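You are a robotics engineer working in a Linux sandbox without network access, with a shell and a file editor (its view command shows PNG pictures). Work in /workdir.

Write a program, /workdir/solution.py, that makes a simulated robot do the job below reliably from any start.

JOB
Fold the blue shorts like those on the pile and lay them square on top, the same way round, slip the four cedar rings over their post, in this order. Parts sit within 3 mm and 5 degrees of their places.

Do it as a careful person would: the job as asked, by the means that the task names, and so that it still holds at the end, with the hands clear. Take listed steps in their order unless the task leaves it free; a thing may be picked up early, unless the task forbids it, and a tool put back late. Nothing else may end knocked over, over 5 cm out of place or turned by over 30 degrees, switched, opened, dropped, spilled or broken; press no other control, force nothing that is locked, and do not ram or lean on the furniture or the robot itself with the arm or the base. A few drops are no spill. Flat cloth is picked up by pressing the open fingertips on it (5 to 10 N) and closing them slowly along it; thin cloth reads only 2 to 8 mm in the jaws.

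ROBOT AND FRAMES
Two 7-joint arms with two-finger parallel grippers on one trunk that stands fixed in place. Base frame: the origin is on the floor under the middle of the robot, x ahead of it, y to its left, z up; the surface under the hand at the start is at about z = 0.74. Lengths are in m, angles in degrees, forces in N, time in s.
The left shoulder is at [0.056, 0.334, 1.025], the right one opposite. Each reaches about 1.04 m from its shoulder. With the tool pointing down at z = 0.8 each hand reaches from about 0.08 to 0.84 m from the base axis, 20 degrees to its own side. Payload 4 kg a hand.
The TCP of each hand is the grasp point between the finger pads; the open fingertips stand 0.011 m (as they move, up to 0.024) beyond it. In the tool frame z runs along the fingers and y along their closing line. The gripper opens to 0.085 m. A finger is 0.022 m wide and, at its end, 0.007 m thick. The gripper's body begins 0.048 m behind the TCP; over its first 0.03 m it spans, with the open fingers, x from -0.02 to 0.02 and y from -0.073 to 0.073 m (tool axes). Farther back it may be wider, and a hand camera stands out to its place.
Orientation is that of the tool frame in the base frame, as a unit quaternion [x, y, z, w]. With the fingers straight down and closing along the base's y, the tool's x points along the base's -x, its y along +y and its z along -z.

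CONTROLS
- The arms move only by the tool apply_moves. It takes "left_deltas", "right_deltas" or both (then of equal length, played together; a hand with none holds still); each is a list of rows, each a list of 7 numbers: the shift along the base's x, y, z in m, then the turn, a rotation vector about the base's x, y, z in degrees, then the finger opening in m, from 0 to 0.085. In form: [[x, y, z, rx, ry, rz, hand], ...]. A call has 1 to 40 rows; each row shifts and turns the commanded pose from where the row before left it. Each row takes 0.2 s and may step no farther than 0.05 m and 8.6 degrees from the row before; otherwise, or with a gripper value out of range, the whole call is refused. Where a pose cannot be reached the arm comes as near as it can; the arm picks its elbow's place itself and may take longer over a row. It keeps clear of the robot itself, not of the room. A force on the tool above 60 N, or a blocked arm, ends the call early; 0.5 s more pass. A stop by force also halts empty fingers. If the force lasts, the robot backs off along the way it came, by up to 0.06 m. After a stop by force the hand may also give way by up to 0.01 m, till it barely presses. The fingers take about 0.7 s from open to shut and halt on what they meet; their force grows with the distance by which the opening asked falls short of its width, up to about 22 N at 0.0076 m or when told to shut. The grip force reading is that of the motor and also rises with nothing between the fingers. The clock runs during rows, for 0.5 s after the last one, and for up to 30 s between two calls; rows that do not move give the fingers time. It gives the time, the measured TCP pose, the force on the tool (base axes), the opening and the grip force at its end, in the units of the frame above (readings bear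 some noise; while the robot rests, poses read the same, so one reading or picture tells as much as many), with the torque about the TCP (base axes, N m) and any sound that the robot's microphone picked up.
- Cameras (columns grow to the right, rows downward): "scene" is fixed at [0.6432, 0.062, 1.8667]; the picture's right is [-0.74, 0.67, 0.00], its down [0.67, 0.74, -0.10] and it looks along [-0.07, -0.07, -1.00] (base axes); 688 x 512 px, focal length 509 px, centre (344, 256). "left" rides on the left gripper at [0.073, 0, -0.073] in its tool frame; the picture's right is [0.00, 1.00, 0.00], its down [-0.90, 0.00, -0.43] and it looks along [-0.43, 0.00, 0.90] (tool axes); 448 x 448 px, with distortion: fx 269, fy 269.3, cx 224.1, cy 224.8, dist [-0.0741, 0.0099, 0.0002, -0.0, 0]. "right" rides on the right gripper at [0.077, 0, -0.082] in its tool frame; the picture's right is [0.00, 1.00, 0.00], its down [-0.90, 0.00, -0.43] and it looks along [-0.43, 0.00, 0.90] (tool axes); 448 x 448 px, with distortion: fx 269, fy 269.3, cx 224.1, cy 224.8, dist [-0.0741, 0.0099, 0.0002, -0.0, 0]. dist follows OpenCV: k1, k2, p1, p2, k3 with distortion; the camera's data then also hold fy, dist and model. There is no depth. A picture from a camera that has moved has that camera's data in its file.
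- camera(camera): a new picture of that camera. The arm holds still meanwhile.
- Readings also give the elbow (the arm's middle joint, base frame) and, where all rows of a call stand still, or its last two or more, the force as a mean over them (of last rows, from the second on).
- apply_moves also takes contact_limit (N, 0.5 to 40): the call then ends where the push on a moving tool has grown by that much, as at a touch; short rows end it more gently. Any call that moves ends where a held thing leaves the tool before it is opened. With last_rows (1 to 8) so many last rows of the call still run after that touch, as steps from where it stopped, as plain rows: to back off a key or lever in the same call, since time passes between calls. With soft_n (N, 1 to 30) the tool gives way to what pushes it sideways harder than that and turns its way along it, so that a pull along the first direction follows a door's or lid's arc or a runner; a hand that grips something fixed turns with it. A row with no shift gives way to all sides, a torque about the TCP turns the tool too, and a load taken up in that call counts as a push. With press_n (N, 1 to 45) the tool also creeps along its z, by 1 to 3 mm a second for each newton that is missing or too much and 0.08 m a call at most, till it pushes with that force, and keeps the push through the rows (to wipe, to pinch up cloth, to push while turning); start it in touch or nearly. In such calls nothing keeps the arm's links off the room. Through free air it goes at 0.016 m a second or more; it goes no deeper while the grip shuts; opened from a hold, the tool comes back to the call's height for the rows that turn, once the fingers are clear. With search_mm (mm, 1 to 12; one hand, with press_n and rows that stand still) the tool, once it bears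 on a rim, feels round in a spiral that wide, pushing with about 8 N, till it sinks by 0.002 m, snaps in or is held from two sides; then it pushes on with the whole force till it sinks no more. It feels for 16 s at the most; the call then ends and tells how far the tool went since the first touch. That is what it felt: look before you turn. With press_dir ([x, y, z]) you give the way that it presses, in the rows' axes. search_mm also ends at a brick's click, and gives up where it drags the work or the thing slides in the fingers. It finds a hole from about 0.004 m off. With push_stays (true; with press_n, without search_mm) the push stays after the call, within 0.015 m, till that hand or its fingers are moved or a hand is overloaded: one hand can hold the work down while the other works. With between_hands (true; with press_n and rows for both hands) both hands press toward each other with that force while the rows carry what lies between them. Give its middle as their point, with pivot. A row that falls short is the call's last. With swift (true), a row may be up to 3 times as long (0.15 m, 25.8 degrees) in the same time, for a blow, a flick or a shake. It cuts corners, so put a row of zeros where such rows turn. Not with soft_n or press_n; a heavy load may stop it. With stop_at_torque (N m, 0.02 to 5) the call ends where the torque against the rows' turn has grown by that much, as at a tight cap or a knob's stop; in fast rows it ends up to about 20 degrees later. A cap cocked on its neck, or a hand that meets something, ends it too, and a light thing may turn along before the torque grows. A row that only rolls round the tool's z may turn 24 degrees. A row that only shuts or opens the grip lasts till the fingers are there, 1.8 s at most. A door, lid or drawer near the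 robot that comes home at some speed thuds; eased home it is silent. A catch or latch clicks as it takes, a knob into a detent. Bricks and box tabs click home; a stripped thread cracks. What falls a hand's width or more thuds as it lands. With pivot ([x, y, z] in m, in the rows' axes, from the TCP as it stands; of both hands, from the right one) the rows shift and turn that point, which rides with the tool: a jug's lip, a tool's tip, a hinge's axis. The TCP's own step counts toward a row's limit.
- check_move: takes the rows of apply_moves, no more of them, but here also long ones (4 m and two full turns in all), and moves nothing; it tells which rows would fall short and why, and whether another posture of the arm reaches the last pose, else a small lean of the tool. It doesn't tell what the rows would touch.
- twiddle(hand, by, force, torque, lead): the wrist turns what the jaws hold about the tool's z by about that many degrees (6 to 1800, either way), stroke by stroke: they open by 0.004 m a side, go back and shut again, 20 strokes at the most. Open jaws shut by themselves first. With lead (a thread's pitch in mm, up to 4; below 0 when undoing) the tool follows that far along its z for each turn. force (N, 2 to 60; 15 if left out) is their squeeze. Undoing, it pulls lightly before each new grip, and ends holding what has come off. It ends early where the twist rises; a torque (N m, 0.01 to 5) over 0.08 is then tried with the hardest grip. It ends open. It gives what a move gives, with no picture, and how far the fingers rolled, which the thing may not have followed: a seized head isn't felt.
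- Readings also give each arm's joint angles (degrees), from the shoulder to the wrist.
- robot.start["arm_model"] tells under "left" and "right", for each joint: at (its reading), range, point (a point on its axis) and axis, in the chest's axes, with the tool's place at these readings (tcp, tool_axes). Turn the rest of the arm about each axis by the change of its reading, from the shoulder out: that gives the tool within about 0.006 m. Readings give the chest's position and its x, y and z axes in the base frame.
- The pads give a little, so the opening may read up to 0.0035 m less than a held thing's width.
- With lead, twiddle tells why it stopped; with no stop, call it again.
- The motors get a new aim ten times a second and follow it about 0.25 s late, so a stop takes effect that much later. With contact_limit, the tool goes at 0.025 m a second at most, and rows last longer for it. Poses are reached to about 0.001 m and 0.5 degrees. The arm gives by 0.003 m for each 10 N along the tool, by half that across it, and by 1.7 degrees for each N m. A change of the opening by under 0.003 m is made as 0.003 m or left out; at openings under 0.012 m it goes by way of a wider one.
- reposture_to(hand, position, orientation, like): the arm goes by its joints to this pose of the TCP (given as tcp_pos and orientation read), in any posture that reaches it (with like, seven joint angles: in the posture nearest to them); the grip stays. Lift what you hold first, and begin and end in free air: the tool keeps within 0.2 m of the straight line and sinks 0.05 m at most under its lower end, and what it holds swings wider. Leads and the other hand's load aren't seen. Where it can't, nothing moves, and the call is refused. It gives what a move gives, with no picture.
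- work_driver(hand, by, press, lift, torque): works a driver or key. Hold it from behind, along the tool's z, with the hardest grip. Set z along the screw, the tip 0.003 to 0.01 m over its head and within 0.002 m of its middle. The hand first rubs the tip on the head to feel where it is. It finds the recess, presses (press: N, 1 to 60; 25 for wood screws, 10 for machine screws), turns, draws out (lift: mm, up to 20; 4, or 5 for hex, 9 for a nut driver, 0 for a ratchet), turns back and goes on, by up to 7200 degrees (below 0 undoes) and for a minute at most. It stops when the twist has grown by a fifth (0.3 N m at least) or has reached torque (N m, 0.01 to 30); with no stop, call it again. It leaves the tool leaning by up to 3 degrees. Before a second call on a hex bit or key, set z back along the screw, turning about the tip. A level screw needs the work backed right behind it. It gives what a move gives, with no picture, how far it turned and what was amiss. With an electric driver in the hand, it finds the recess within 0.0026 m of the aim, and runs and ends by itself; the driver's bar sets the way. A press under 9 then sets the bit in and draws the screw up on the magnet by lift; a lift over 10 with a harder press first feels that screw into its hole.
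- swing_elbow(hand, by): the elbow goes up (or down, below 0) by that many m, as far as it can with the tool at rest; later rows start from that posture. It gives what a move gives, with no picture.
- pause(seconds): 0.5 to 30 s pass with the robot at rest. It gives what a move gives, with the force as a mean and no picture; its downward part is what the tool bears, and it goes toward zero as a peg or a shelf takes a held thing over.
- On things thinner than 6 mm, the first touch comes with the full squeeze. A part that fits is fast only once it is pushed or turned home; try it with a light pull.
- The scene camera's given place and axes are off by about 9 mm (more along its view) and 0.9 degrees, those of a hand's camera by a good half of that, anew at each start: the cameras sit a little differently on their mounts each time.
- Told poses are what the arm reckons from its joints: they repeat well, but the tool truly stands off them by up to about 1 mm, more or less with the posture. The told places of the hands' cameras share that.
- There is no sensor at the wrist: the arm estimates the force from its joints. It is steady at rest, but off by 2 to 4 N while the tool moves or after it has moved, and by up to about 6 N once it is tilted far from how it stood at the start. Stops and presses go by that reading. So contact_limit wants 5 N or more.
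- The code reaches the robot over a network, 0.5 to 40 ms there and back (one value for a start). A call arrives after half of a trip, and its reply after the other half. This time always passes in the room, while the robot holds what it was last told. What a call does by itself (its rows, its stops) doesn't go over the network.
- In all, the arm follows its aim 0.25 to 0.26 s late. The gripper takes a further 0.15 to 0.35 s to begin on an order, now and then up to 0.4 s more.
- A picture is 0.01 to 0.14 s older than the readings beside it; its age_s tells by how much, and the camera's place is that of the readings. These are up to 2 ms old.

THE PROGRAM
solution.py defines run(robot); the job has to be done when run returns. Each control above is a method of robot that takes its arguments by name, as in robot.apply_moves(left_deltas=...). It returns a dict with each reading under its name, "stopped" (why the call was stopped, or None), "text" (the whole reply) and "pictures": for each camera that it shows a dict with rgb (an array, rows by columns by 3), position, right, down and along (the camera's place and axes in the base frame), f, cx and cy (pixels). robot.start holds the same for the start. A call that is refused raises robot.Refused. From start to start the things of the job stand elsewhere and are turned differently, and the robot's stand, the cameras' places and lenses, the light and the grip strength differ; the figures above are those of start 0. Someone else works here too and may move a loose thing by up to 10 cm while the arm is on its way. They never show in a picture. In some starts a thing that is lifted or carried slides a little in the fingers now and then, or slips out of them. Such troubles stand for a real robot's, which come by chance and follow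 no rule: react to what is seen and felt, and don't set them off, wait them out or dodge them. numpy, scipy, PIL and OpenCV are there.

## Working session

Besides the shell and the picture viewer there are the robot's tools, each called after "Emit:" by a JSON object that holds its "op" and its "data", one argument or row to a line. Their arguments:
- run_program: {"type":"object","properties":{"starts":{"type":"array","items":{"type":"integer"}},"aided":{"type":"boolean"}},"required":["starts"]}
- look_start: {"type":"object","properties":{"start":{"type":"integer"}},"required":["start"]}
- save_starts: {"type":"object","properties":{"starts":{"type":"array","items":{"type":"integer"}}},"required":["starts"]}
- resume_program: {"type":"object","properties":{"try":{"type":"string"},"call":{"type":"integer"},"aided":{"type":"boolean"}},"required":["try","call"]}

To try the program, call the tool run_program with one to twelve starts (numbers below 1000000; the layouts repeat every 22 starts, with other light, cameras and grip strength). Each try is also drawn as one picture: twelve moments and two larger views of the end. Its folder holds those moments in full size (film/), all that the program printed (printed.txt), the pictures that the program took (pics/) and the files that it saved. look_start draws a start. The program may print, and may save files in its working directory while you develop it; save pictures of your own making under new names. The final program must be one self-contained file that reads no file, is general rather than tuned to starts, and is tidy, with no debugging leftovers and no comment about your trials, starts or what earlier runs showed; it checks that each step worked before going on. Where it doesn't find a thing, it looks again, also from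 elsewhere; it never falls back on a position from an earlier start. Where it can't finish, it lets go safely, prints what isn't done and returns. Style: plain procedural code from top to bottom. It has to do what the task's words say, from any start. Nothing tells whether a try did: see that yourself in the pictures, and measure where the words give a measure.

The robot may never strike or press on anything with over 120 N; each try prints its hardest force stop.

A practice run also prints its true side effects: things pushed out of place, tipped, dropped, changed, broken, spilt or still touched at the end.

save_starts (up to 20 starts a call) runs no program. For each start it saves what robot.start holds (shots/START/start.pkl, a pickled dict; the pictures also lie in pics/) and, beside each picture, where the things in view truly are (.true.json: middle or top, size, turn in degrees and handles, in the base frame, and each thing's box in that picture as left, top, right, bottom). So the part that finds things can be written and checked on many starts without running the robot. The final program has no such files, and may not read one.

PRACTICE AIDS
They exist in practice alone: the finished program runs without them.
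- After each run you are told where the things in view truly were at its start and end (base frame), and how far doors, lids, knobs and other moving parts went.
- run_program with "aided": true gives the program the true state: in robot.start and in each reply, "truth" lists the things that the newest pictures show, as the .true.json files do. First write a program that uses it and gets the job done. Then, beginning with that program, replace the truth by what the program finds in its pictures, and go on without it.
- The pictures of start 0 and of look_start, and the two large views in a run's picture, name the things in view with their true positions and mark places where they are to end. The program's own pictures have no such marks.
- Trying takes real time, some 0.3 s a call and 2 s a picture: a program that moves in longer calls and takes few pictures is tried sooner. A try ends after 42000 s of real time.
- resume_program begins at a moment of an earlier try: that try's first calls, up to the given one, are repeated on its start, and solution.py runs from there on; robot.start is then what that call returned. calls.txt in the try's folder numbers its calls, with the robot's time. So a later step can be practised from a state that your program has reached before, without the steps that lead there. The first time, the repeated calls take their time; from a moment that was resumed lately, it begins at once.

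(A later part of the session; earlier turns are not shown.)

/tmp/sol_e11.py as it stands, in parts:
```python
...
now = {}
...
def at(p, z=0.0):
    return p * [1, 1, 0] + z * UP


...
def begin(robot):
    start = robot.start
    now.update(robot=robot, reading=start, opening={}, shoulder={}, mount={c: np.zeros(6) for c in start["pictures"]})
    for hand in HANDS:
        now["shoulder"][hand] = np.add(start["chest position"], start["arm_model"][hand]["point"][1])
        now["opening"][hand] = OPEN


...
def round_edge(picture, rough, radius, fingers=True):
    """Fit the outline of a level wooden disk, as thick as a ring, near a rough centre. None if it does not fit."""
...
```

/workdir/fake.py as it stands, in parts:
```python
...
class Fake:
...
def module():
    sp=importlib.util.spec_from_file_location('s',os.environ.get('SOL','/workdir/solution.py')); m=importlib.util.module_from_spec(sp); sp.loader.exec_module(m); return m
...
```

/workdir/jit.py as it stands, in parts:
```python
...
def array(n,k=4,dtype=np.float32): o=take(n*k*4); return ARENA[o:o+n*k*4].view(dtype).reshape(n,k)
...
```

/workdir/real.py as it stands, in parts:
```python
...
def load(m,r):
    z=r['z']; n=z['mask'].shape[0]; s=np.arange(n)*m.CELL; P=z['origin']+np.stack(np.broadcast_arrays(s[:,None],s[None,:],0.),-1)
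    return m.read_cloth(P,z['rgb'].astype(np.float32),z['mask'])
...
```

Emit:
{"op": "run_program", "data": {
  "starts": [2,3,7,10,13,20,0,8,17,4,14,6],
  "aided": true
}}

```text
start 2: the program ran to its end; ended at 391 s after 208 calls; force stops 0; side effects: none; picture: runs/022_start2/film.png
truly, at the start (base frame, m): blue shorts middle [0.514, 0.619, 0.766], its own corners (two of the hem, then the upper outer ends) [[0.484, 0.694, 0.741], [0.607, 0.568, 0.741], [0.503, 0.623, 0.761], [0.519, 0.651, 0.768]], the middle of its top edge [0.497, 0.699, 0.764], 21% lying open; ring post middle [0.364, 0.749, 0.782], turned -136.0 degrees; cedar ring middle [0.288, 0.811, 0.747], turned -44.0 degrees; cedar ring middle [0.238, 0.725, 0.747], turned 93.0 degrees; cedar ring middle [0.647, 0.221, 0.747], turned 126.0 degrees; cedar ring middle [0.818, 0.164, 0.747], turned 125.0 degrees
truly, at the end (base frame, m): blue shorts middle [0.514, 0.619, 0.766], its own corners (two of the hem, then the upper outer ends) [[0.484, 0.694, 0.741], [0.607, 0.568, 0.741], [0.503, 0.623, 0.761], [0.519, 0.651, 0.768]], the middle of its top edge [0.497, 0.699, 0.764], 21% lying open; ring post middle [0.365, 0.75, 0.782], turned -136.0 degrees; cedar ring middle [0.366, 0.75, 0.808], turned -171.0 degrees

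start 3: the program ran to its end; ended at 500 s after 272 calls; force stops 0; side effects: none; picture: runs/022_start3/film.png
truly, at the start (base frame, m): blue shorts middle [0.6, -0.447, 0.766], its own corners (two of the hem, then the upper outer ends) [[0.673, -0.414, 0.741], [0.553, -0.542, 0.741], [0.604, -0.436, 0.761], [0.632, -0.451, 0.768]], the middle of its top edge [0.679, -0.426, 0.764], 21% lying open; ring post middle [0.862, -0.115, 0.782], turned 4.0 degrees; cedar ring middle [0.729, -0.23, 0.747], turned -39.0 degrees; cedar ring middle [0.73, -0.105, 0.747], turned 137.0 degrees; cedar ring middle [0.451, -0.578, 0.747], turned -150.0 degrees; cedar ring middle [0.176, -0.706, 0.747], turned 61.0 degrees
truly, at the end (base frame, m): blue shorts middle [0.6, -0.447, 0.766], its own corners (two of the hem, then the upper outer ends) [[0.673, -0.414, 0.741], [0.553, -0.542, 0.741], [0.604, -0.436, 0.761], [0.632, -0.451, 0.768]], the middle of its top edge [0.679, -0.426, 0.764], 21% lying open; ring post middle [0.87, -0.116, 0.782], turned 4.0 degrees; cedar ring middle [0.869, -0.116, 0.763], turned -29.0 degrees; cedar ring middle [0.87, -0.116, 0.778], turned 128.0 degrees; cedar ring middle [0.871, -0.117, 0.808], turned -102.0 degrees; cedar ring middle [0.871, -0.116, 0.793], turned 150.0 degrees; folded shorts middle [0.32, -0.867, 0.764], turned -137.0 degrees; folded shorts middle [0.311, -0.855, 0.748], turned -140.0 degrees

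start 7: the program ran to its end; ended at 479 s after 280 calls; force stops 0; side effects: none; picture: runs/022_start7/film.png
truly, at the start (base frame, m): blue shorts middle [0.505, 0.635, 0.766], its own corners (two of the hem, then the upper outer ends) [[0.471, 0.709, 0.741], [0.601, 0.589, 0.741], [0.494, 0.64, 0.761], [0.508, 0.668, 0.768]], the middle of its top edge [0.483, 0.715, 0.764], 21% lying open; ring post middle [0.126, 0.746, 0.782], turned -104.0 degrees; cedar ring middle [0.249, 0.66, 0.747], turned -2.0 degrees; cedar ring middle [0.274, 0.776, 0.747], turned -45.0 degrees; cedar ring middle [0.54, 0.373, 0.747], turned -67.0 degrees; cedar ring middle [0.585, 0.211, 0.747], turned -70.0 degrees
truly, at the end (base frame, m): blue shorts middle [0.505, 0.635, 0.766], its own corners (two of the hem, then the upper outer ends) [[0.471, 0.709, 0.741], [0.601, 0.589, 0.741], [0.494, 0.64, 0.761], [0.508, 0.668, 0.768]], the middle of its top edge [0.483, 0.715, 0.764], 21% lying open

start 10: the program ran to its end; ended at 508 s after 279 calls; force stops 0; side effects: none; picture: runs/022_start10/film.png
truly, at the start (base frame, m): blue shorts middle [0.517, -0.508, 0.766], its own corners (two of the hem, then the upper outer ends) [[0.57, -0.448, 0.741], [0.513, -0.614, 0.741], [0.516, -0.496, 0.761], [0.548, -0.498, 0.768]], the middle of its top edge [0.581, -0.457, 0.764], 21% lying open; ring post middle [0.764, -0.334, 0.782], turned 92.0 degrees; cedar ring middle [0.615, -0.188, 0.747], turned -102.0 degrees; cedar ring middle [0.724, -0.197, 0.747], turned 117.0 degrees; cedar ring middle [0.342, -0.513, 0.747], turned -31.0 degrees; cedar ring middle [0.092, -0.848, 0.747], turned -116.0 degrees
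truly, at the end (base frame, m): blue shorts middle [0.517, -0.508, 0.766], its own corners (two of the hem, then the upper outer ends) [[0.57, -0.448, 0.741], [0.513, -0.614, 0.741], [0.516, -0.496, 0.761], [0.548, -0.498, 0.768]], the middle of its top edge [0.581, -0.457, 0.764], 21% lying open; ring post middle [0.765, -0.333, 0.782], turned 92.0 degrees; cedar ring middle [0.765, -0.332, 0.778], turned -99.0 degrees; cedar ring middle [0.765, -0.333, 0.763], turned 105.0 degrees; cedar ring middle [0.765, -0.332, 0.793], turned 39.0 degrees; cedar ring middle [0.766, -0.333, 0.808], turned -29.0 degrees

start 13: the program ran to its end; ended at 114 s after 50 calls; force stops 0; side effects: none; picture: runs/022_start13/film.png
truly, at the start (base frame, m): blue shorts middle [0.564, 0.532, 0.766], its own corners (two of the hem, then the upper outer ends) [[0.516, 0.597, 0.741], [0.667, 0.506, 0.741], [0.552, 0.534, 0.761], [0.561, 0.564, 0.768]], the middle of its top edge [0.527, 0.606, 0.764], 21% lying open; ring post middle [0.263, 0.916, 0.782], turned -98.0 degrees; cedar ring middle [0.299, 0.79, 0.747], turned -150.0 degrees; cedar ring middle [0.287, 0.652, 0.747], turned 84.0 degrees; cedar ring middle [0.638, 0.212, 0.747], turned 120.0 degrees; cedar ring middle [0.832, 0.059, 0.747], turned -141.0 degrees
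truly, at the end (base frame, m): blue shorts middle [0.564, 0.532, 0.766], its own corners (two of the hem, then the upper outer ends) [[0.516, 0.597, 0.741], [0.667, 0.506, 0.741], [0.552, 0.534, 0.761], [0.561, 0.564, 0.768]], the middle of its top edge [0.527, 0.606, 0.764], 21% lying open; ring post middle [0.263, 0.916, 0.782], turned -98.0 degrees; cedar ring middle [0.299, 0.79, 0.747], turned -150.0 degrees; cedar ring middle [0.287, 0.652, 0.747], turned 84.0 degrees; cedar ring middle [0.638, 0.212, 0.747], turned 120.0 degrees; cedar ring middle [0.832, 0.059, 0.747], turned -141.0 degrees
Not done: the shorts, the pile, the post or the rings were not found; nothing was moved.

start 20: the program ran to its end; ended at 420 s after 212 calls; force stops 0; side effects: none; picture: runs/022_start20/film.png
truly, at the start (base frame, m): blue shorts middle [0.595, -0.546, 0.766], its own corners (two of the hem, then the upper outer ends) [[0.67, -0.514, 0.741], [0.546, -0.64, 0.741], [0.6, -0.535, 0.761], [0.627, -0.55, 0.768]], the middle of its top edge [0.675, -0.527, 0.764], 21% lying open; ring post middle [0.927, -0.315, 0.782], turned -23.0 degrees; cedar ring middle [0.708, -0.173, 0.747], turned -179.0 degrees; cedar ring middle [0.768, -0.435, 0.747], turned -169.0 degrees; cedar ring middle [0.32, -0.523, 0.747], turned 12.0 degrees; cedar ring middle [0.145, -0.681, 0.747], turned 107.0 degrees; folded shorts middle [0.405, -0.814, 0.764], turned -135.0 degrees; folded shorts middle [0.399, -0.808, 0.748], turned -138.0 degrees
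truly, at the end (base frame, m): blue shorts middle [0.595, -0.546, 0.766], its own corners (two of the hem, then the upper outer ends) [[0.67, -0.514, 0.741], [0.546, -0.64, 0.741], [0.6, -0.535, 0.761], [0.627, -0.55, 0.768]], the middle of its top edge [0.675, -0.527, 0.764], 21% lying open; ring post middle [0.941, -0.312, 0.782], turned -22.0 degrees; cedar ring middle [0.94, -0.311, 0.763], turned 166.0 degrees; cedar ring middle [0.94, -0.311, 0.778], turned -162.0 degrees; cedar ring middle [0.941, -0.312, 0.793], turned 48.0 degrees; cedar ring middle [0.939, -0.312, 0.808], turned -174.0 degrees; folded shorts middle [0.385, -0.802, 0.764], turned -142.0 degrees; folded shorts middle [0.382, -0.786, 0.748], turned -142.0 degrees

start 0: the program ran to its end; ended at 414 s after 228 calls; force stops 0; side effects: none; picture: runs/022_start0/film.png
truly, at the start (base frame, m): blue shorts middle [0.654, -0.004, 0.766], its own corners (two of the hem, then the upper outer ends) [[0.682, 0.072, 0.741], [0.689, -0.104, 0.741], [0.649, 0.007, 0.761], [0.679, 0.017, 0.768]], the middle of its top edge [0.695, 0.068, 0.764], 21% lying open; ring post middle [0.663, 0.256, 0.782], turned 16.0 degrees; cedar ring middle [0.472, 0.262, 0.747], turned 90.0 degrees; cedar ring middle [0.787, 0.353, 0.747], turned 44.0 degrees; cedar ring middle [0.578, -0.149, 0.747], turned -119.0 degrees; cedar ring middle [0.522, -0.428, 0.747], turned 6.0 degrees
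truly, at the end (base frame, m): blue shorts middle [0.654, -0.004, 0.766], its own corners (two of the hem, then the upper outer ends) [[0.682, 0.072, 0.741], [0.689, -0.104, 0.741], [0.65, 0.007, 0.761], [0.679, 0.017, 0.768]], the middle of its top edge [0.695, 0.068, 0.764], 21% lying open; ring post middle [0.663, 0.258, 0.782], turned 4.0 degrees; cedar ring middle [0.662, 0.258, 0.793], turned 38.0 degrees; cedar ring middle [0.662, 0.259, 0.808], turned -82.0 degrees; cedar ring middle [0.663, 0.257, 0.763], turned 68.0 degrees

start 8: the program ran to its end; ended at 600 s after 340 calls; force stops 0; side effects: none; picture: runs/022_start8/film.png
truly, at the start (base frame, m): blue shorts middle [0.663, -0.101, 0.766], its own corners (two of the hem, then the upper outer ends) [[0.694, -0.026, 0.741], [0.693, -0.202, 0.741], [0.659, -0.09, 0.761], [0.689, -0.082, 0.768]], the middle of its top edge [0.707, -0.031, 0.764], 21% lying open; ring post middle [0.673, 0.292, 0.782], turned 134.0 degrees; cedar ring middle [0.49, 0.452, 0.747], turned -100.0 degrees; cedar ring middle [0.72, 0.121, 0.747], turned -12.0 degrees; cedar ring middle [0.518, -0.332, 0.747], turned 40.0 degrees; cedar ring middle [0.459, -0.517, 0.747], turned -85.0 degrees; folded shorts middle [0.734, -0.452, 0.764], turned -80.0 degrees; folded shorts middle [0.728, -0.448, 0.748], turned -83.0 degrees
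truly, at the end (base frame, m): blue shorts middle [0.663, -0.101, 0.766], its own corners (two of the hem, then the upper outer ends) [[0.694, -0.026, 0.741], [0.693, -0.202, 0.741], [0.659, -0.09, 0.761], [0.689, -0.082, 0.768]], the middle of its top edge [0.707, -0.031, 0.764], 21% lying open; ring post middle [0.686, 0.303, 0.782], turned 135.0 degrees; cedar ring middle [0.686, 0.302, 0.763], turned -117.0 degrees; cedar ring middle [0.686, 0.302, 0.778], turned -2.0 degrees; cedar ring middle [0.686, 0.302, 0.793], turned 89.0 degrees; cedar ring middle [0.686, 0.303, 0.808], turned -30.0 degrees; folded shorts middle [0.737, -0.457, 0.764], turned -80.0 degrees

start 17: the program ran to its end; ended at 379 s after 213 calls; force stops 0; side effects: none; picture: runs/022_start17/film.png
truly, at the start (base frame, m): blue shorts middle [0.719, -0.075, 0.766], its own corners (two of the hem, then the upper outer ends) [[0.773, -0.015, 0.741], [0.714, -0.181, 0.741], [0.719, -0.063, 0.761], [0.75, -0.065, 0.768]], the middle of its top edge [0.784, -0.024, 0.764], 21% lying open; ring post middle [0.605, 0.383, 0.782], turned 100.0 degrees; cedar ring middle [0.584, 0.074, 0.747], turned 121.0 degrees; cedar ring middle [0.743, 0.15, 0.747], turned 152.0 degrees; cedar ring middle [0.43, -0.171, 0.747], turned -14.0 degrees; cedar ring middle [0.563, -0.554, 0.747], turned 87.0 degrees
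truly, at the end (base frame, m): blue shorts middle [0.719, -0.075, 0.766], its own corners (two of the hem, then the upper outer ends) [[0.773, -0.015, 0.741], [0.714, -0.181, 0.741], [0.719, -0.063, 0.761], [0.75, -0.065, 0.768]], the middle of its top edge [0.784, -0.024, 0.764], 21% lying open; ring post middle [0.608, 0.384, 0.782], turned 100.0 degrees; cedar ring middle [0.609, 0.384, 0.778], turned 152.0 degrees; cedar ring middle [0.608, 0.383, 0.763], turned 173.0 degrees; cedar ring middle [0.608, 0.384, 0.793], turned 50.0 degrees; cedar ring middle [0.609, 0.384, 0.808], turned 157.0 degrees

start 4: the program ran to its end; ended at 496 s after 288 calls; force stops 0; side effects: none; picture: runs/022_start4/film.png
truly, at the start (base frame, m): blue shorts middle [0.639, 0.286, 0.766], its own corners (two of the hem, then the upper outer ends) [[0.673, 0.359, 0.741], [0.666, 0.183, 0.741], [0.635, 0.297, 0.761], [0.666, 0.304, 0.768]], the middle of its top edge [0.686, 0.354, 0.764], 21% lying open; ring post middle [0.54, 0.729, 0.782], turned 155.0 degrees; cedar ring middle [0.563, 0.831, 0.747], turned -40.0 degrees; cedar ring middle [0.58, 0.619, 0.747], turned -13.0 degrees; cedar ring middle [0.467, -0.061, 0.747], turned 76.0 degrees; cedar ring middle [0.515, -0.199, 0.747], turned 95.0 degrees; folded shorts middle [0.731, -0.082, 0.764], turned -83.0 degrees
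truly, at the end (base frame, m): blue shorts middle [0.639, 0.286, 0.766], its own corners (two of the hem, then the upper outer ends) [[0.673, 0.359, 0.741], [0.666, 0.183, 0.741], [0.635, 0.297, 0.761], [0.666, 0.304, 0.768]], the middle of its top edge [0.686, 0.354, 0.764], 21% lying open; ring post middle [0.542, 0.731, 0.782], turned 154.0 degrees; cedar ring middle [0.542, 0.732, 0.778], turned -46.0 degrees; cedar ring middle [0.541, 0.732, 0.763], turned -11.0 degrees; cedar ring middle [0.542, 0.731, 0.793], turned 148.0 degrees; cedar ring middle [0.543, 0.731, 0.808], turned -180.0 degrees

start 14: the program ran to its end; ended at 448 s after 253 calls; force stops 0; side effects: none; picture: runs/022_start14/film.png
truly, at the start (base frame, m): blue shorts middle [0.595, 0.501, 0.766], its own corners (two of the hem, then the upper outer ends) [[0.565, 0.575, 0.741], [0.689, 0.45, 0.741], [0.584, 0.505, 0.761], [0.6, 0.533, 0.768]], the middle of its top edge [0.577, 0.581, 0.764], 21% lying open; ring post middle [0.405, 0.7, 0.782], turned -164.0 degrees; cedar ring middle [0.295, 0.58, 0.747], turned 172.0 degrees; cedar ring middle [0.349, 0.821, 0.747], turned -31.0 degrees; cedar ring middle [0.756, 0.406, 0.747], turned 129.0 degrees; cedar ring middle [0.565, 0.268, 0.747], turned 0.0 degrees
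truly, at the end (base frame, m): blue shorts middle [0.595, 0.501, 0.766], its own corners (two of the hem, then the upper outer ends) [[0.565, 0.575, 0.741], [0.689, 0.45, 0.741], [0.584, 0.505, 0.761], [0.6, 0.533, 0.768]], the middle of its top edge [0.577, 0.581, 0.764], 21% lying open; ring post middle [0.406, 0.7, 0.782], turned -164.0 degrees; cedar ring middle [0.405, 0.7, 0.808], turned -42.0 degrees

start 6: the program ran to its end; ended at 446 s after 220 calls; force stops 0; side effects: none; picture: runs/022_start6/film.png
truly, at the start (base frame, m): blue shorts middle [0.664, 0.093, 0.766], its own corners (two of the hem, then the upper outer ends) [[0.668, 0.174, 0.741], [0.727, 0.008, 0.741], [0.656, 0.102, 0.761], [0.682, 0.12, 0.768]], the middle of its top edge [0.682, 0.174, 0.764], 21% lying open; ring post middle [0.758, 0.306, 0.782], turned 8.0 degrees; cedar ring middle [0.488, 0.447, 0.747], turned 158.0 degrees; cedar ring middle [0.607, 0.474, 0.747], turned -147.0 degrees; cedar ring middle [0.563, -0.208, 0.747], turned 166.0 degrees; cedar ring middle [0.55, -0.277, 0.747], turned 87.0 degrees; folded shorts middle [0.821, -0.346, 0.764], turned -75.0 degrees
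truly, at the end (base frame, m): blue shorts middle [0.664, 0.093, 0.766], its own corners (two of the hem, then the upper outer ends) [[0.668, 0.174, 0.741], [0.727, 0.008, 0.741], [0.656, 0.102, 0.761], [0.682, 0.12, 0.768]], the middle of its top edge [0.682, 0.174, 0.764], 21% lying open; ring post middle [0.762, 0.305, 0.782], turned 9.0 degrees; cedar ring middle [0.763, 0.305, 0.808], turned 103.0 degrees; cedar ring middle [0.762, 0.305, 0.763], turned -164.0 degrees; cedar ring middle [0.762, 0.304, 0.793], turned 177.0 degrees; cedar ring middle [0.762, 0.305, 0.778], turned 135.0 degrees
```

```bash
cd /workdir; cat /tmp/x6.log; for s in 2 3 7 10 20 0 8 17 4 14 6; do echo "== $s"; grep -E "PILE|BERTH|EXC|Error|< return_pile|< drag" runs/022_start$s/log.txt | sed 's/, 0.74\]/]/g; s/guess/g/; s/PILE //' | tr '\n' '|' | cut -c1-900; echo; echo "threads:" $(grep -E "^< thread " runs/022_start$s/log.txt | cut -c10-) "stops" $(grep -c "MOVE!" runs/022_start$s/log.txt); done; tail -12 runs/022_start13/log.txt | cut -c1-400
```

```text
(8, 1, 1) True halve(14) stack(10) {'j7:': 166.865} cpu 21 s4.4 o3.1 z10.9 2,1,-2,-1
(0, 0, 1) True halve(14) stack(10) {} cpu 20 s6.3 o8.4 z11.3 8,-2,-1,1
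(2, 0, 1) True halve(13) stack(11) {} cpu 19 s5.0 o6.9 z12.0 -0,-2,7,4
(3, 2, 1) True halve(13) stack(10) {} cpu 19 s2.2 o3.0 z8.1 1,-0,1,2
(14, 2, 1) False spread(12) {'close:spread': 0.018} cpu 12 
(17, 1, 1) True halve(14) stack(10) {} cpu 20 s2.7 o3.3 z10.9 3,2,-1,-2
== 2
BERTH [0.855, 0.188] -29.311 from [0.883, 0.443] 23.189|[0.882, 0.322] -4.481 g [0.867, 0.297] -6.811|[0.87, 0.211] -29.118 g [0.855, 0.188] -29.311|[0.859, 0.198] -29.262 g [0.855, 0.188] -29.311|< drag_pile True|[0.903, 0.318] 0.669 g [0.924, 0.314] -6.5|[0.895, 0.451] 23.195 g [0.907, 0.45] 18.936|< return_pile True|

threads: True True True True stops 6
== 3
BERTH [0.342, -0.651] 5.333 from [0.328, -0.863] -47.167|[0.34, -0.764] -32.459 g [0.336, -0.742] -17.167|[0.35, -0.698] -24.331 g [0.341, -0.675] -2.459|[0.35, -0.68] -24.005 g [0.342, -0.651] 5.333|[0.351, -0.675] -23.972 g [0.342, -0.651] 5.333|[0.351, -0.673] -23.971 g [0.342, -0.651] 5.333|[0.351, -0.674] -23.972 g [0.342, -0.651] 5.333|< drag_pile False|[0.287, -0.81] -47.347 g [0.303, -0.818] -39.383|[0.32, -0.865] -47.409 g [0.324, -0.867] -47.45|< return_pile True|

threads: True True True True stops 9
== 7
BERTH [0.834, 0.135] -14.992 from [0.851, 0.319] 22.508|[0.843, 0.184] -7.01 g [0.837, 0.172] -7.492|[0.837, 0.145] -13.095 g [0.834, 0.135] -14.992|< drag_pile True|[0.852, 0.277] 15.66 g [0.867, 0.275] 9.667|[0.837, 0.319] 23.155 g [0.842, 0.317] 21.161|[0.847, 0.319] 22.631 g [0.853, 0.319] 22.757|< return_pile True|

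threads: True True True True stops 5
== 10
BERTH [0.238, -0.697] 3.156 from [0.281, -0.994] -49.344|[0.259, -0.839] -23.971 g [0.257, -0.825] -19.344|[0.246, -0.709] -6.28 g [0.238, -0.697] 3.156|[0.246, -0.707] -6.283 g [0.238, -0.697] 3.156|[0.244, -0.705] -6.167 g [0.238, -0.697] 3.156|[0.244, -0.705] -6.107 g [0.238, -0.697] 3.156|[0.243, -0.705] -6.278 g [0.238, -0.697] 3.156|< drag_pile False|[0.22, -0.84] -31.508 g [0.231, -0.845] -26.33|[0.272, -0.959] -58.197 g [0.296, -0.966] -49.131|[0.295, -0.981] -46.763 g [0.293, -0.991] -50.284|[0.279, -0.993] -50.961 g [0.281, -0.995] -49.571|< return_pile True|

threads: True True False True True stops 14
== 20
BERTH [0.223, -0.682] -0.961 from [0.407, -0.809] -45.961|[0.294, -0.734] -13.003 g [0.284, -0.724] -15.961|[0.232, -0.691] 0.179 g [0.223, -0.682] -0.961|< drag_pile True|[0.348, -0.747] -29.096 g [0.367, -0.735] -19.658|[0.404, -0.801] -46.717 g [0.404, -0.801] -46.717|< return_pile True|

threads: True True True True stops 3
== 0
BERTH [0.602, -0.468] 10.323 from [0.781, -0.425] -12.177|[0.613, -0.466] 13.248 g [0.602, -0.468] 10.323|< drag_pile True|[0.737, -0.446] -16.838 g [0.746, -0.429] -8.855|[0.777, -0.433] -7.425 g [0.782, -0.437] -11.593|[0.78, -0.426] -10.24 g [0.78, -0.42] -10.622|< return_pile True|

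threads: True True True True stops 5
== 8
BERTH [0.652, -0.492] 24.612 from [0.732, -0.452] 9.612|[0.655, -0.486] 28.156 g [0.652, -0.492] 24.612|< drag_pile True|[0.715, -0.467] 3.106 g [0.725, -0.453] 8.758|[0.733, -0.457] 10.299 g [0.739, -0.459] 8.621|< return_pile True|

threads: True True True False False False True stops 24
== 17
BERTH [0.665, -0.505] 26.872 from [0.785, -0.505] 11.872|[0.666, -0.504] 27.956 g [0.665, -0.505] 26.872|< drag_pile True|[0.776, -0.516] 6.638 g [0.79, -0.502] 13.895|[0.784, -0.511] 12.704 g [0.79, -0.513] 10.754|< return_pile True|

threads: True True True True stops 2
== 4
BERTH [0.73, -0.201] 6.761 from [0.73, -0.081] 6.761|[0.73, -0.201] 6.761 g [0.73, -0.201] 6.761|< drag_pile True|[0.729, -0.104] 10.385 g [0.733, -0.081] 7.988|[0.728, -0.103] 10.343 g [0.73, -0.081] 6.731|[0.729, -0.104] 10.281 g [0.729, -0.081] 6.689|[0.729, -0.103] 10.282 g [0.73, -0.081] 6.627|[0.729, -0.103] 10.326 g [0.73, -0.081] 6.628|[0.729, -0.103] 10.336 g [0.729, -0.081] 6.672|[0.729, -0.103] 10.355 g [0.73, -0.081] 6.682|[0.729, -0.103] 10.284 g [0.73, -0.081] 6.701|[0.729, -0.103] 10.354 g [0.73, -0.081] 6.63|[0.729, -0.103] 10.283 g [0.73, -0.081] 6.7|< return_pile True|

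threads: True True True True stops 2
== 14
BERTH [0.772, 0.189] -2.249 from [0.913, 0.158] 27.751|[0.776, 0.189] 5.379 g [0.772, 0.189] -2.249|[0.776, 0.189] 5.346 g [0.772, 0.189] -2.249|[0.77, 0.195] 5.105 g [0.772, 0.189] -2.249|[0.77, 0.195] 5.106 g [0.772, 0.189] -2.249|[0.77, 0.195] 5.104 g [0.772, 0.189] -2.249|[0.77, 0.195] 5.199 g [0.772, 0.189] -2.249|< drag_pile False|[0.891, 0.222] 39.488 g [0.912, 0.199] 25.922|[0.908, 0.165] 23.696 g [0.915, 0.164] 26.705|[0.919, 0.154] 29.38 g [0.915, 0.154] 26.828|< return_pile True|

threads: True True True True stops 9
== 6
BERTH [0.736, -0.383] 21.977 from [0.816, -0.343] 14.477|[0.735, -0.379] 18.524 g [0.736, -0.383] 21.977|< drag_pile True|[0.813, -0.347] 14.351 g [0.818, -0.346] 14.244|< return_pile True|

threads: True True True True stops 3
< find_table [[0.402, 0.402, 0.74], [0.707, 0.707, 0.0]]
< find_table [[0.4, 0.403, 0.74], [0.707, 0.707, 0.0]]
< list_things [{'kind': 'post', 'place': [0.267, 0.919, 0.747]}, {'kind': 'ring', 'place': [0.287, 0.656, 0.748]}, {'kind': 'ring', 'place': [0.298, 0.796, 0.748]}, {'kind': 'ring', 'place': [0.833, 0.061, 0.748]}, {'kind': 'ring', 'place': [0.64, 0.212, 0.748]}]
> calibrate real=81 right [0.64, 0.212, 0.748]
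< calibrate True
> calibrate real=173 left [0.298, 0.796, 0.748]
< calibrate True
< find_table [[0.4, 0.403, 0.74], [0.707, 0.707, 0.0]]
< list_things [{'kind': 'post', 'place': [0.264, 0.916, 0.747]}, {'kind': 'ring', 'place': [0.286, 0.653, 0.748]}, {'kind': 'ring', 'place': [0.298, 0.791, 0.748]}, {'kind': 'ring', 'place': [0.833, 0.059, 0.748]}, {'kind': 'ring', 'place': [0.639, 0.212, 0.748]}]
VIEW 1 pic 23 0.118 {'own_corners': [[0.516, 0.597, 0.741], [0.667, 0.506, 0.741], [0.552, 0.534, 0.761], [0.561, 0.564, 0.768]], 'neck': [0.527, 0.606, 0.764], 'top_z': 0.82, 'lies_open': 0.21}
SURVEY False {'scene': [0.0, 0.0, 0.0, 0.0, 0.0, 0.0], 'right': [0.001, -0.001, -0.007, 0.004, 0.003, -0.008], 'left': [-0.003, 0.003, 0.007, -0.002, -0.008, -0.001]} None
```

View /workdir/v/a.png

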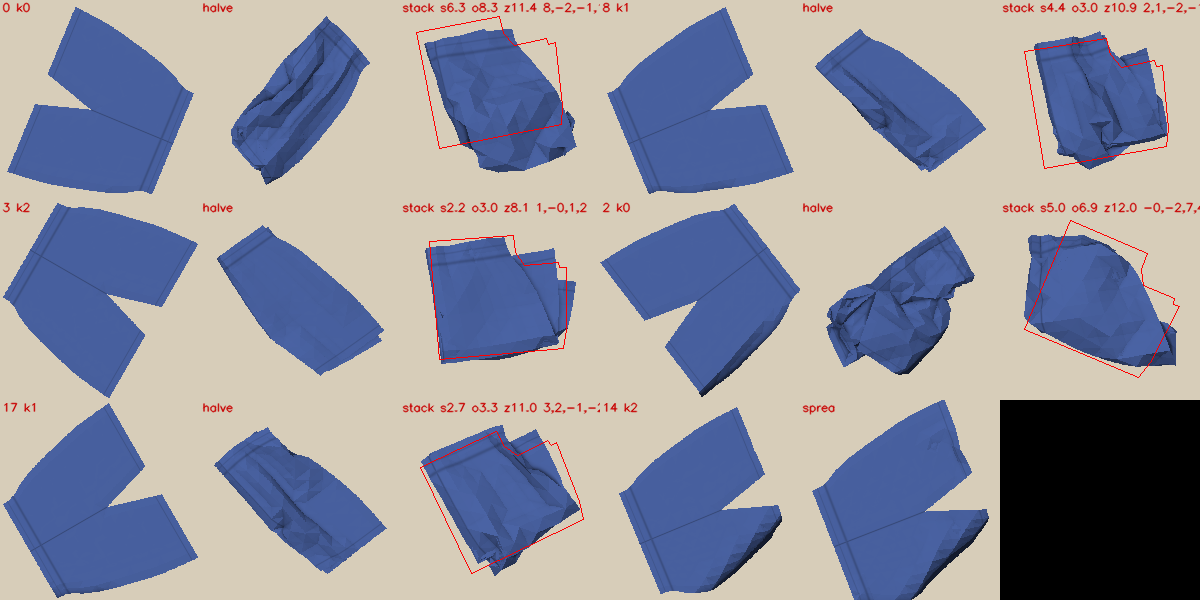

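```bash
cd /workdir && grep -E "^> (make_room|drag_pile|return_pile|return_post|thread_rings)|^< thread_rings" runs/022_start8/log.txt | cut -c1-50; tail -3 runs/022_start8/log.txt | cut -c1-100; awk '/^> thread real/{n++} n>=4 && n<=5' runs/022_start8/log.txt | grep -v list_things | cut -c1-230 | head -60
```

```text
> make_room real=286
> drag_pile real=597 [[0.475, -0.41, 0.74], [0.909
> return_pile real=663 [[0.582, -0.327, 0.74], [0.
> return_post real=737
> thread_rings real=792
< thread_rings True
< thread True
< list_things [{'kind': 'post', 'place': [0.686, 0.3, 0.747]}]
< thread_rings True
> thread real=1002 right {'kind': 'ring', 'place': [0.65, -0.766, 0.748]} {'kind': 'post', 'place': [0.678, 0.295, 0.747]}
< spot [0.652, -0.767, 0.748]
   move t=328.7 real=1017 r:[0.647, -0.763, 0.836] lean34 F[-1.8, 1.4, -0.2] g0.0656 
   move t=329.6 real=1019 r:[0.647, -0.764, 0.786] lean34 F[-1.5, 0.6, 0.0] g0.0656 
   move t=330.9 real=1022 r:[0.647, -0.763, 0.765] lean34 F[-1.1, 1.5, 1.1] g0.0656 
   move t=332.2 real=1025 r:[0.647, -0.762, 0.766] lean34 F[-1.3, 1.8, 2.8] g0.0419 
   move t=338.5 real=1044 r:[0.565, 0.182, 0.899] lean34 F[-1.5, 2.2, 0.5] g0.0419 
< spot [0.682, 0.299, 0.747]
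   move t=340.2 real=1050 r:[0.679, 0.297, 0.86] lean34 F[-1.5, 1.1, -0.7] g0.0419 
   MOVE! t=341.7 real=1056 r:[0.68, 0.298, 0.851] lean35 F[-0.7, 2.7, 0.3] g0.0419 ["stopped in row 1 (right hand): the force on the tool changed by as much as was asked; the commanded pose now lies on the row's line, as far along
   move t=343.8 real=1064 r:[0.568, 0.184, 0.901] lean35 F[-1.6, 1.3, -1.2] g0.0419 
< spot [0.682, 0.299, 0.747]
   move t=345.5 real=1071 r:[0.678, 0.297, 0.859] lean35 F[-2.1, 2.7, 0.5] g0.0419 
   MOVE! t=346.9 real=1078 r:[0.679, 0.297, 0.849] lean35 F[-0.7, 1.7, 1.0] g0.0419 ["stopped in row 1 (right hand): the force on the tool changed by as much as was asked; the commanded pose now lies on the row's line, as far alon
   move t=349.0 real=1086 r:[0.567, 0.184, 0.901] lean34 F[-0.9, 1.6, -0.1] g0.0419 
< spot [0.684, 0.301, 0.747]
   move t=350.6 real=1092 r:[0.681, 0.299, 0.859] lean35 F[-1.4, 2.4, 0.8] g0.0419 
   MOVE! t=352.1 real=1099 r:[0.681, 0.299, 0.849] lean35 F[-1.4, 1.5, 0.2] g0.0419 ["stopped in row 1 (right hand): the force on the tool changed by as much as was asked; the commanded pose now lies on the row's line, as far alon
   move t=354.3 real=1106 r:[0.569, 0.185, 0.901] lean35 F[-0.9, 2.6, 1.1] g0.0419 
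< spot [0.683, 0.301, 0.747]
   move t=355.8 real=1112 r:[0.678, 0.299, 0.858] lean35 F[-0.8, 2.0, 1.5] g0.0419 
   MOVE! t=357.5 real=1119 r:[0.68, 0.298, 0.847] lean35 F[-1.1, 1.4, 0.8] g0.0419 ["stopped in row 1 (right hand): the force on the tool changed by as much as was asked; the commanded pose now lies on the row's line, as far along
   move t=359.8 real=1127 r:[0.568, 0.183, 0.899] lean35 F[-0.8, 1.5, 1.4] g0.0419 
< spot [0.684, 0.302, 0.747]
   move t=361.3 real=1134 r:[0.679, 0.299, 0.86] lean35 F[-2.0, 1.7, 0.3] g0.0419 
   MOVE! t=362.9 real=1143 r:[0.68, 0.298, 0.846] lean35 F[-2.2, 1.8, 0.9] g0.0419 ["stopped in row 1 (right hand): the force on the tool changed by as much as was asked; the commanded pose now lies on the row's line, as far along
   move t=369.8 real=1171 r:[0.649, -0.763, 0.779] lean35 F[-1.8, 1.1, -0.1] g0.0419 
   MOVE! t=371.1 real=1177 r:[0.648, -0.763, 0.771] lean35 F[-2.2, 1.2, 0.6] g0.0419 ["stopped in row 1 (right hand): the force on the tool changed by as much as was asked; the commanded pose now lies on the row's line, as far alo
   move t=372.2 real=1180 r:[0.648, -0.763, 0.771] lean35 F[-2.2, 1.2, 0.5] g0.0648 
   move t=373.3 real=1183 r:[0.648, -0.763, 0.9] lean35 F[-1.2, 1.4, -0.8] g0.0851 
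< thread False
> thread real=1238 right {'kind': 'ring', 'place': [0.655, -0.771, 0.748]} {'kind': 'post', 'place': [0.681, 0.297, 0.747]}
< spot [0.655, -0.769, 0.748]
   move t=398.5 real=1261 r:[0.65, -0.765, 0.835] lean34 F[-1.8, 2.0, -0.7] g0.0653 
   move t=399.4 real=1263 r:[0.65, -0.765, 0.787] lean34 F[-1.5, 1.9, 1.3] g0.0653 
   move t=400.7 real=1267 r:[0.65, -0.764, 0.766] lean34 F[-1.9, 1.6, 1.2] g0.0653 
   move t=402.0 real=1271 r:[0.65, -0.764, 0.766] lean34 F[-1.3, 0.3, 1.0] g0.0419 
   move t=408.3 real=1295 r:[0.568, 0.185, 0.899] lean34 F[-0.4, 2.1, 0.1] g0.0419 
< spot [0.685, 0.301, 0.747]
   move t=409.9 real=1302 r:[0.682, 0.3, 0.86] lean34 F[-0.9, 0.4, 0.4] g0.0419 
   MOVE! t=411.4 real=1309 r:[0.682, 0.3, 0.851] lean34 F[-1.2, 1.7, 0.4] g0.0416 ["stopped in row 1 (right hand): the force on the tool changed by as much as was asked; the commanded pose now lies on the row's line, as far along 
   move t=413.8 real=1318 r:[0.572, 0.19, 0.9] lean34 F[-0.2, 1.7, 0.6] g0.0416 
< spot [0.684, 0.3, 0.747]
   move t=415.4 real=1324 r:[0.68, 0.299, 0.86] lean34 F[-0.6, 0.8, 1.5] g0.0416 
   MOVE! t=417.0 real=1331 r:[0.681, 0.298, 0.848] lean34 F[-0.8, 2.6, 1.7] g0.0416 ["stopped in row 1 (right hand): the force on the tool changed by as much as was asked; the commanded pose now lies on the row's line, as far alon
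   move t=419.2 real=1339 r:[0.572, 0.187, 0.9] lean34 F[0.2, 2.3, 1.2] g0.0416 
< spot [0.686, 0.303, 0.747]
   move t=420.8 real=1346 r:[0.683, 0.302, 0.859] lean34 F[-2.1, 0.5, 1.2] g0.0416 
   MOVE! t=422.6 real=1356 r:[0.683, 0.302, 0.844] lean35 F[-0.8, 1.8, -0.4] g0.0408 ["stopped in row 1 (right hand): the force on the tool changed by as much as was asked; the commanded pose now lies on the row's line, as far alo
   move t=424.9 real=1365 r:[0.571, 0.188, 0.899] lean34 F[-0.4, 2.4, 0.2] g0.0408 
< spot [0.686, 0.304, 0.747]
   move t=426.6 real=1372 r:[0.684, 0.303, 0.859] lean34 F[-0.5, 1.7, 0.9] g0.0408 
   MOVE! t=428.5 real=1381 r:[0.685, 0.302, 0.842] lean35 F[-1.6, 0.8, 1.4] g0.0408 ["stopped in row 1 (right hand): the force on the tool changed by as much as was asked; the commanded pose now lies on the row's line, as far alon
   move t=430.7 real=1390 r:[0.571, 0.189, 0.9] lean35 F[-1.5, 2.1, 1.6] g0.0408 
< spot [0.685, 0.302, 0.747]
   move t=432.3 real=1398 r:[0.682, 0.301, 0.86] lean35 F[-1.0, 0.8, 1.3] g0.0408 
   MOVE! t=434.2 real=1408 r:[0.683, 0.3, 0.841] lean35 F[0.0, 1.8, 0.6] g0.0408 ["stopped in row 1 (right hand): the force on the tool changed by as much as was asked; the commanded pose now lies on the row's line, as far along a
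   move t=440.9 real=1438 r:[0.654, -0.767, 0.779] lean35 F[-1.8, 0.6, 0.1] g0.0408 
   MOVE! t=442.0 real=1443 r:[0.653, -0.766, 0.775] lean35 F[-1.4, 0.8, 0.7] g0.0408 ["stopped in row 1 (right hand): the force on the tool changed by as much as was asked; the commanded pose now lies on the row's line, as far alo
   move t=443.1 real=1447 r:[0.653, -0.766, 0.775] lean35 F[-1.1, 0.6, 0.4] g0.0656 
```

```bash
cd /workdir && python3 -c "
import numpy as np,cv2,pickle,glob
z=np.load('runs/022_start13/v01.npz'); a=z['rgb'][::-1,::-1,::-1].copy(); m=z['mask'][::-1,::-1]; a[cv2.morphologyEx(m,cv2.MORPH_GRADIENT,np.ones((3,3)))>0]=(0,0,255)
b=pickle.load(open('runs/022_start13/s023.pkl','rb'))['pic']['rgb'][...,::-1]
cv2.imwrite('v/a.png',np.hstack([cv2.resize(a,(448,448)),b]))"
```

```text
(no output)
```

View /workdir/v/a.png

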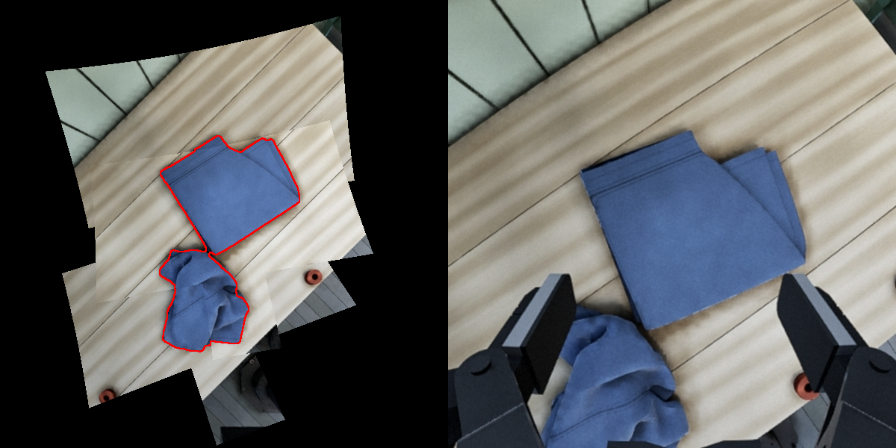

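```bash
cd /workdir && cat > t9.py <<'EOF'
import pickle,glob,numpy as np,sys,cv2
from fake import module,Fake
m=module(); m.begin(Fake(0)); ims=[]
for st in sys.argv[1:]:
  last=None
  for f in sorted(glob.glob(f'runs/022_start{st}/s*.pkl')):
    d=pickle.load(open(f,'rb')); p=d['pic']
    if not .03<p['gap']<.05: continue
    R=[np.array(t['centre']) for t in d['truth'] if t['name']=='cedar ring' and t['centre'][2]>.84]; P=[np.array(t['centre']) for t in d['truth'] if t['name']=='ring post']
    if not R or not P: print(st,'no truth'); continue
    m.now['mount'][p['camera']]=d['mount']; c=m.round_edge(p,R[0],m.RING_RADIUS,False); q=m.round_edge(p,m.at(P[0],.7475),m.POST_RADIUS)
    t=[t for t in d['truth'] if t['name']=='cedar ring' and t['centre'][2]>.84][0]
    s=str((p['camera'][0],None if c is None else np.round((c-R[0])[:2]*1e3,1).tolist(),None if q is None else np.round((q-P[0])[:2]*1e3,1).tolist(),t.get('tilt'),round(R[0][2],3)))
    print(st,f[-7:-4],s)
    if st=='8' and f[-7:-4] in ('058','066'): ims.append(p['rgb'][...,::-1])
if ims: cv2.imwrite('v/a.png',np.hstack(ims))
EOF
python3 t9.py 8 10 | head -50
```

```text
8 035 ('l', [-0.7, -0.7], [-0.2, -0.3], 0, np.float64(0.884))
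8 038 ('l', [-0.7, -0.7], [-0.3, 0.1], 0, np.float64(0.883))
8 041 ('r', [-1.7, -1.8], [1.7, 2.6], 0, np.float64(0.881))
8 042 ('r', [-0.8, -2.3], [1.8, 2.4], 2, np.float64(0.881))
8 043 ('r', [-1.5, -1.4], [1.6, 1.9], 2, np.float64(0.882))
8 046 ('r', [-1.4, -1.4], [3.0, 3.3], 1, np.float64(0.88))
8 047 ('r', [-0.8, -1.5], [2.2, 2.6], 5, np.float64(0.883))
8 048 ('r', [0.1, -1.3], [3.5, 3.6], 10, np.float64(0.883))
8 049 ('r', [-0.5, -0.7], [3.9, 3.3], 17, np.float64(0.883))
8 050 ('r', [-0.4, -0.3], [3.4, 4.2], 20, np.float64(0.882))
8 056 ('r', [-0.8, -1.9], [3.8, 3.6], 0, np.float64(0.88))
8 057 ('r', [-0.3, -1.5], [2.8, 2.5], 8, np.float64(0.882))
8 058 ('r', [-0.1, -1.5], [4.3, 4.4], 13, np.float64(0.882))
8 059 ('r', [-1.5, -2.1], [3.5, 4.2], 43, np.float64(0.883))
8 060 ('r', [-1.8, -1.8], [2.3, 2.3], 43, np.float64(0.883))
8 066 ('r', [-0.7, -2.0], [4.7, 3.3], 0, np.float64(0.88))
8 067 ('r', [-0.9, -1.5], [2.7, 1.6], 1, np.float64(0.881))
8 068 ('r', [-1.1, -2.1], [2.4, 1.9], 0, np.float64(0.882))
8 069 ('r', [-0.5, -1.7], [3.3, 3.4], 0, np.float64(0.881))
8 070 ('r', [-0.9, -1.1], [3.0, 3.6], 0, np.float64(0.882))
8 076 ('r', [-1.1, -1.1], None, 0, np.float64(0.881))
8 077 ('r', [-1.1, -1.6], [3.7, 3.2], 0, np.float64(0.881))
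8 078 ('r', [-0.8, -1.4], [3.5, 3.2], 1, np.float64(0.881))
8 079 ('r', [-0.6, -1.7], [2.1, 1.6], 1, np.float64(0.88))
10 043 ('r', [-1.4, 0.3], [1.6, -0.1], 0, np.float64(0.881))
10 046 ('r', [-0.4, 0.3], [2.0, -0.0], 0, np.float64(0.882))
10 056 ('r', [-1.4, 0.1], [-1.0, 0.7], 0, np.float64(0.883))
10 059 ('r', [-1.8, 0.2], [-1.2, 0.9], 0, np.float64(0.884))
```

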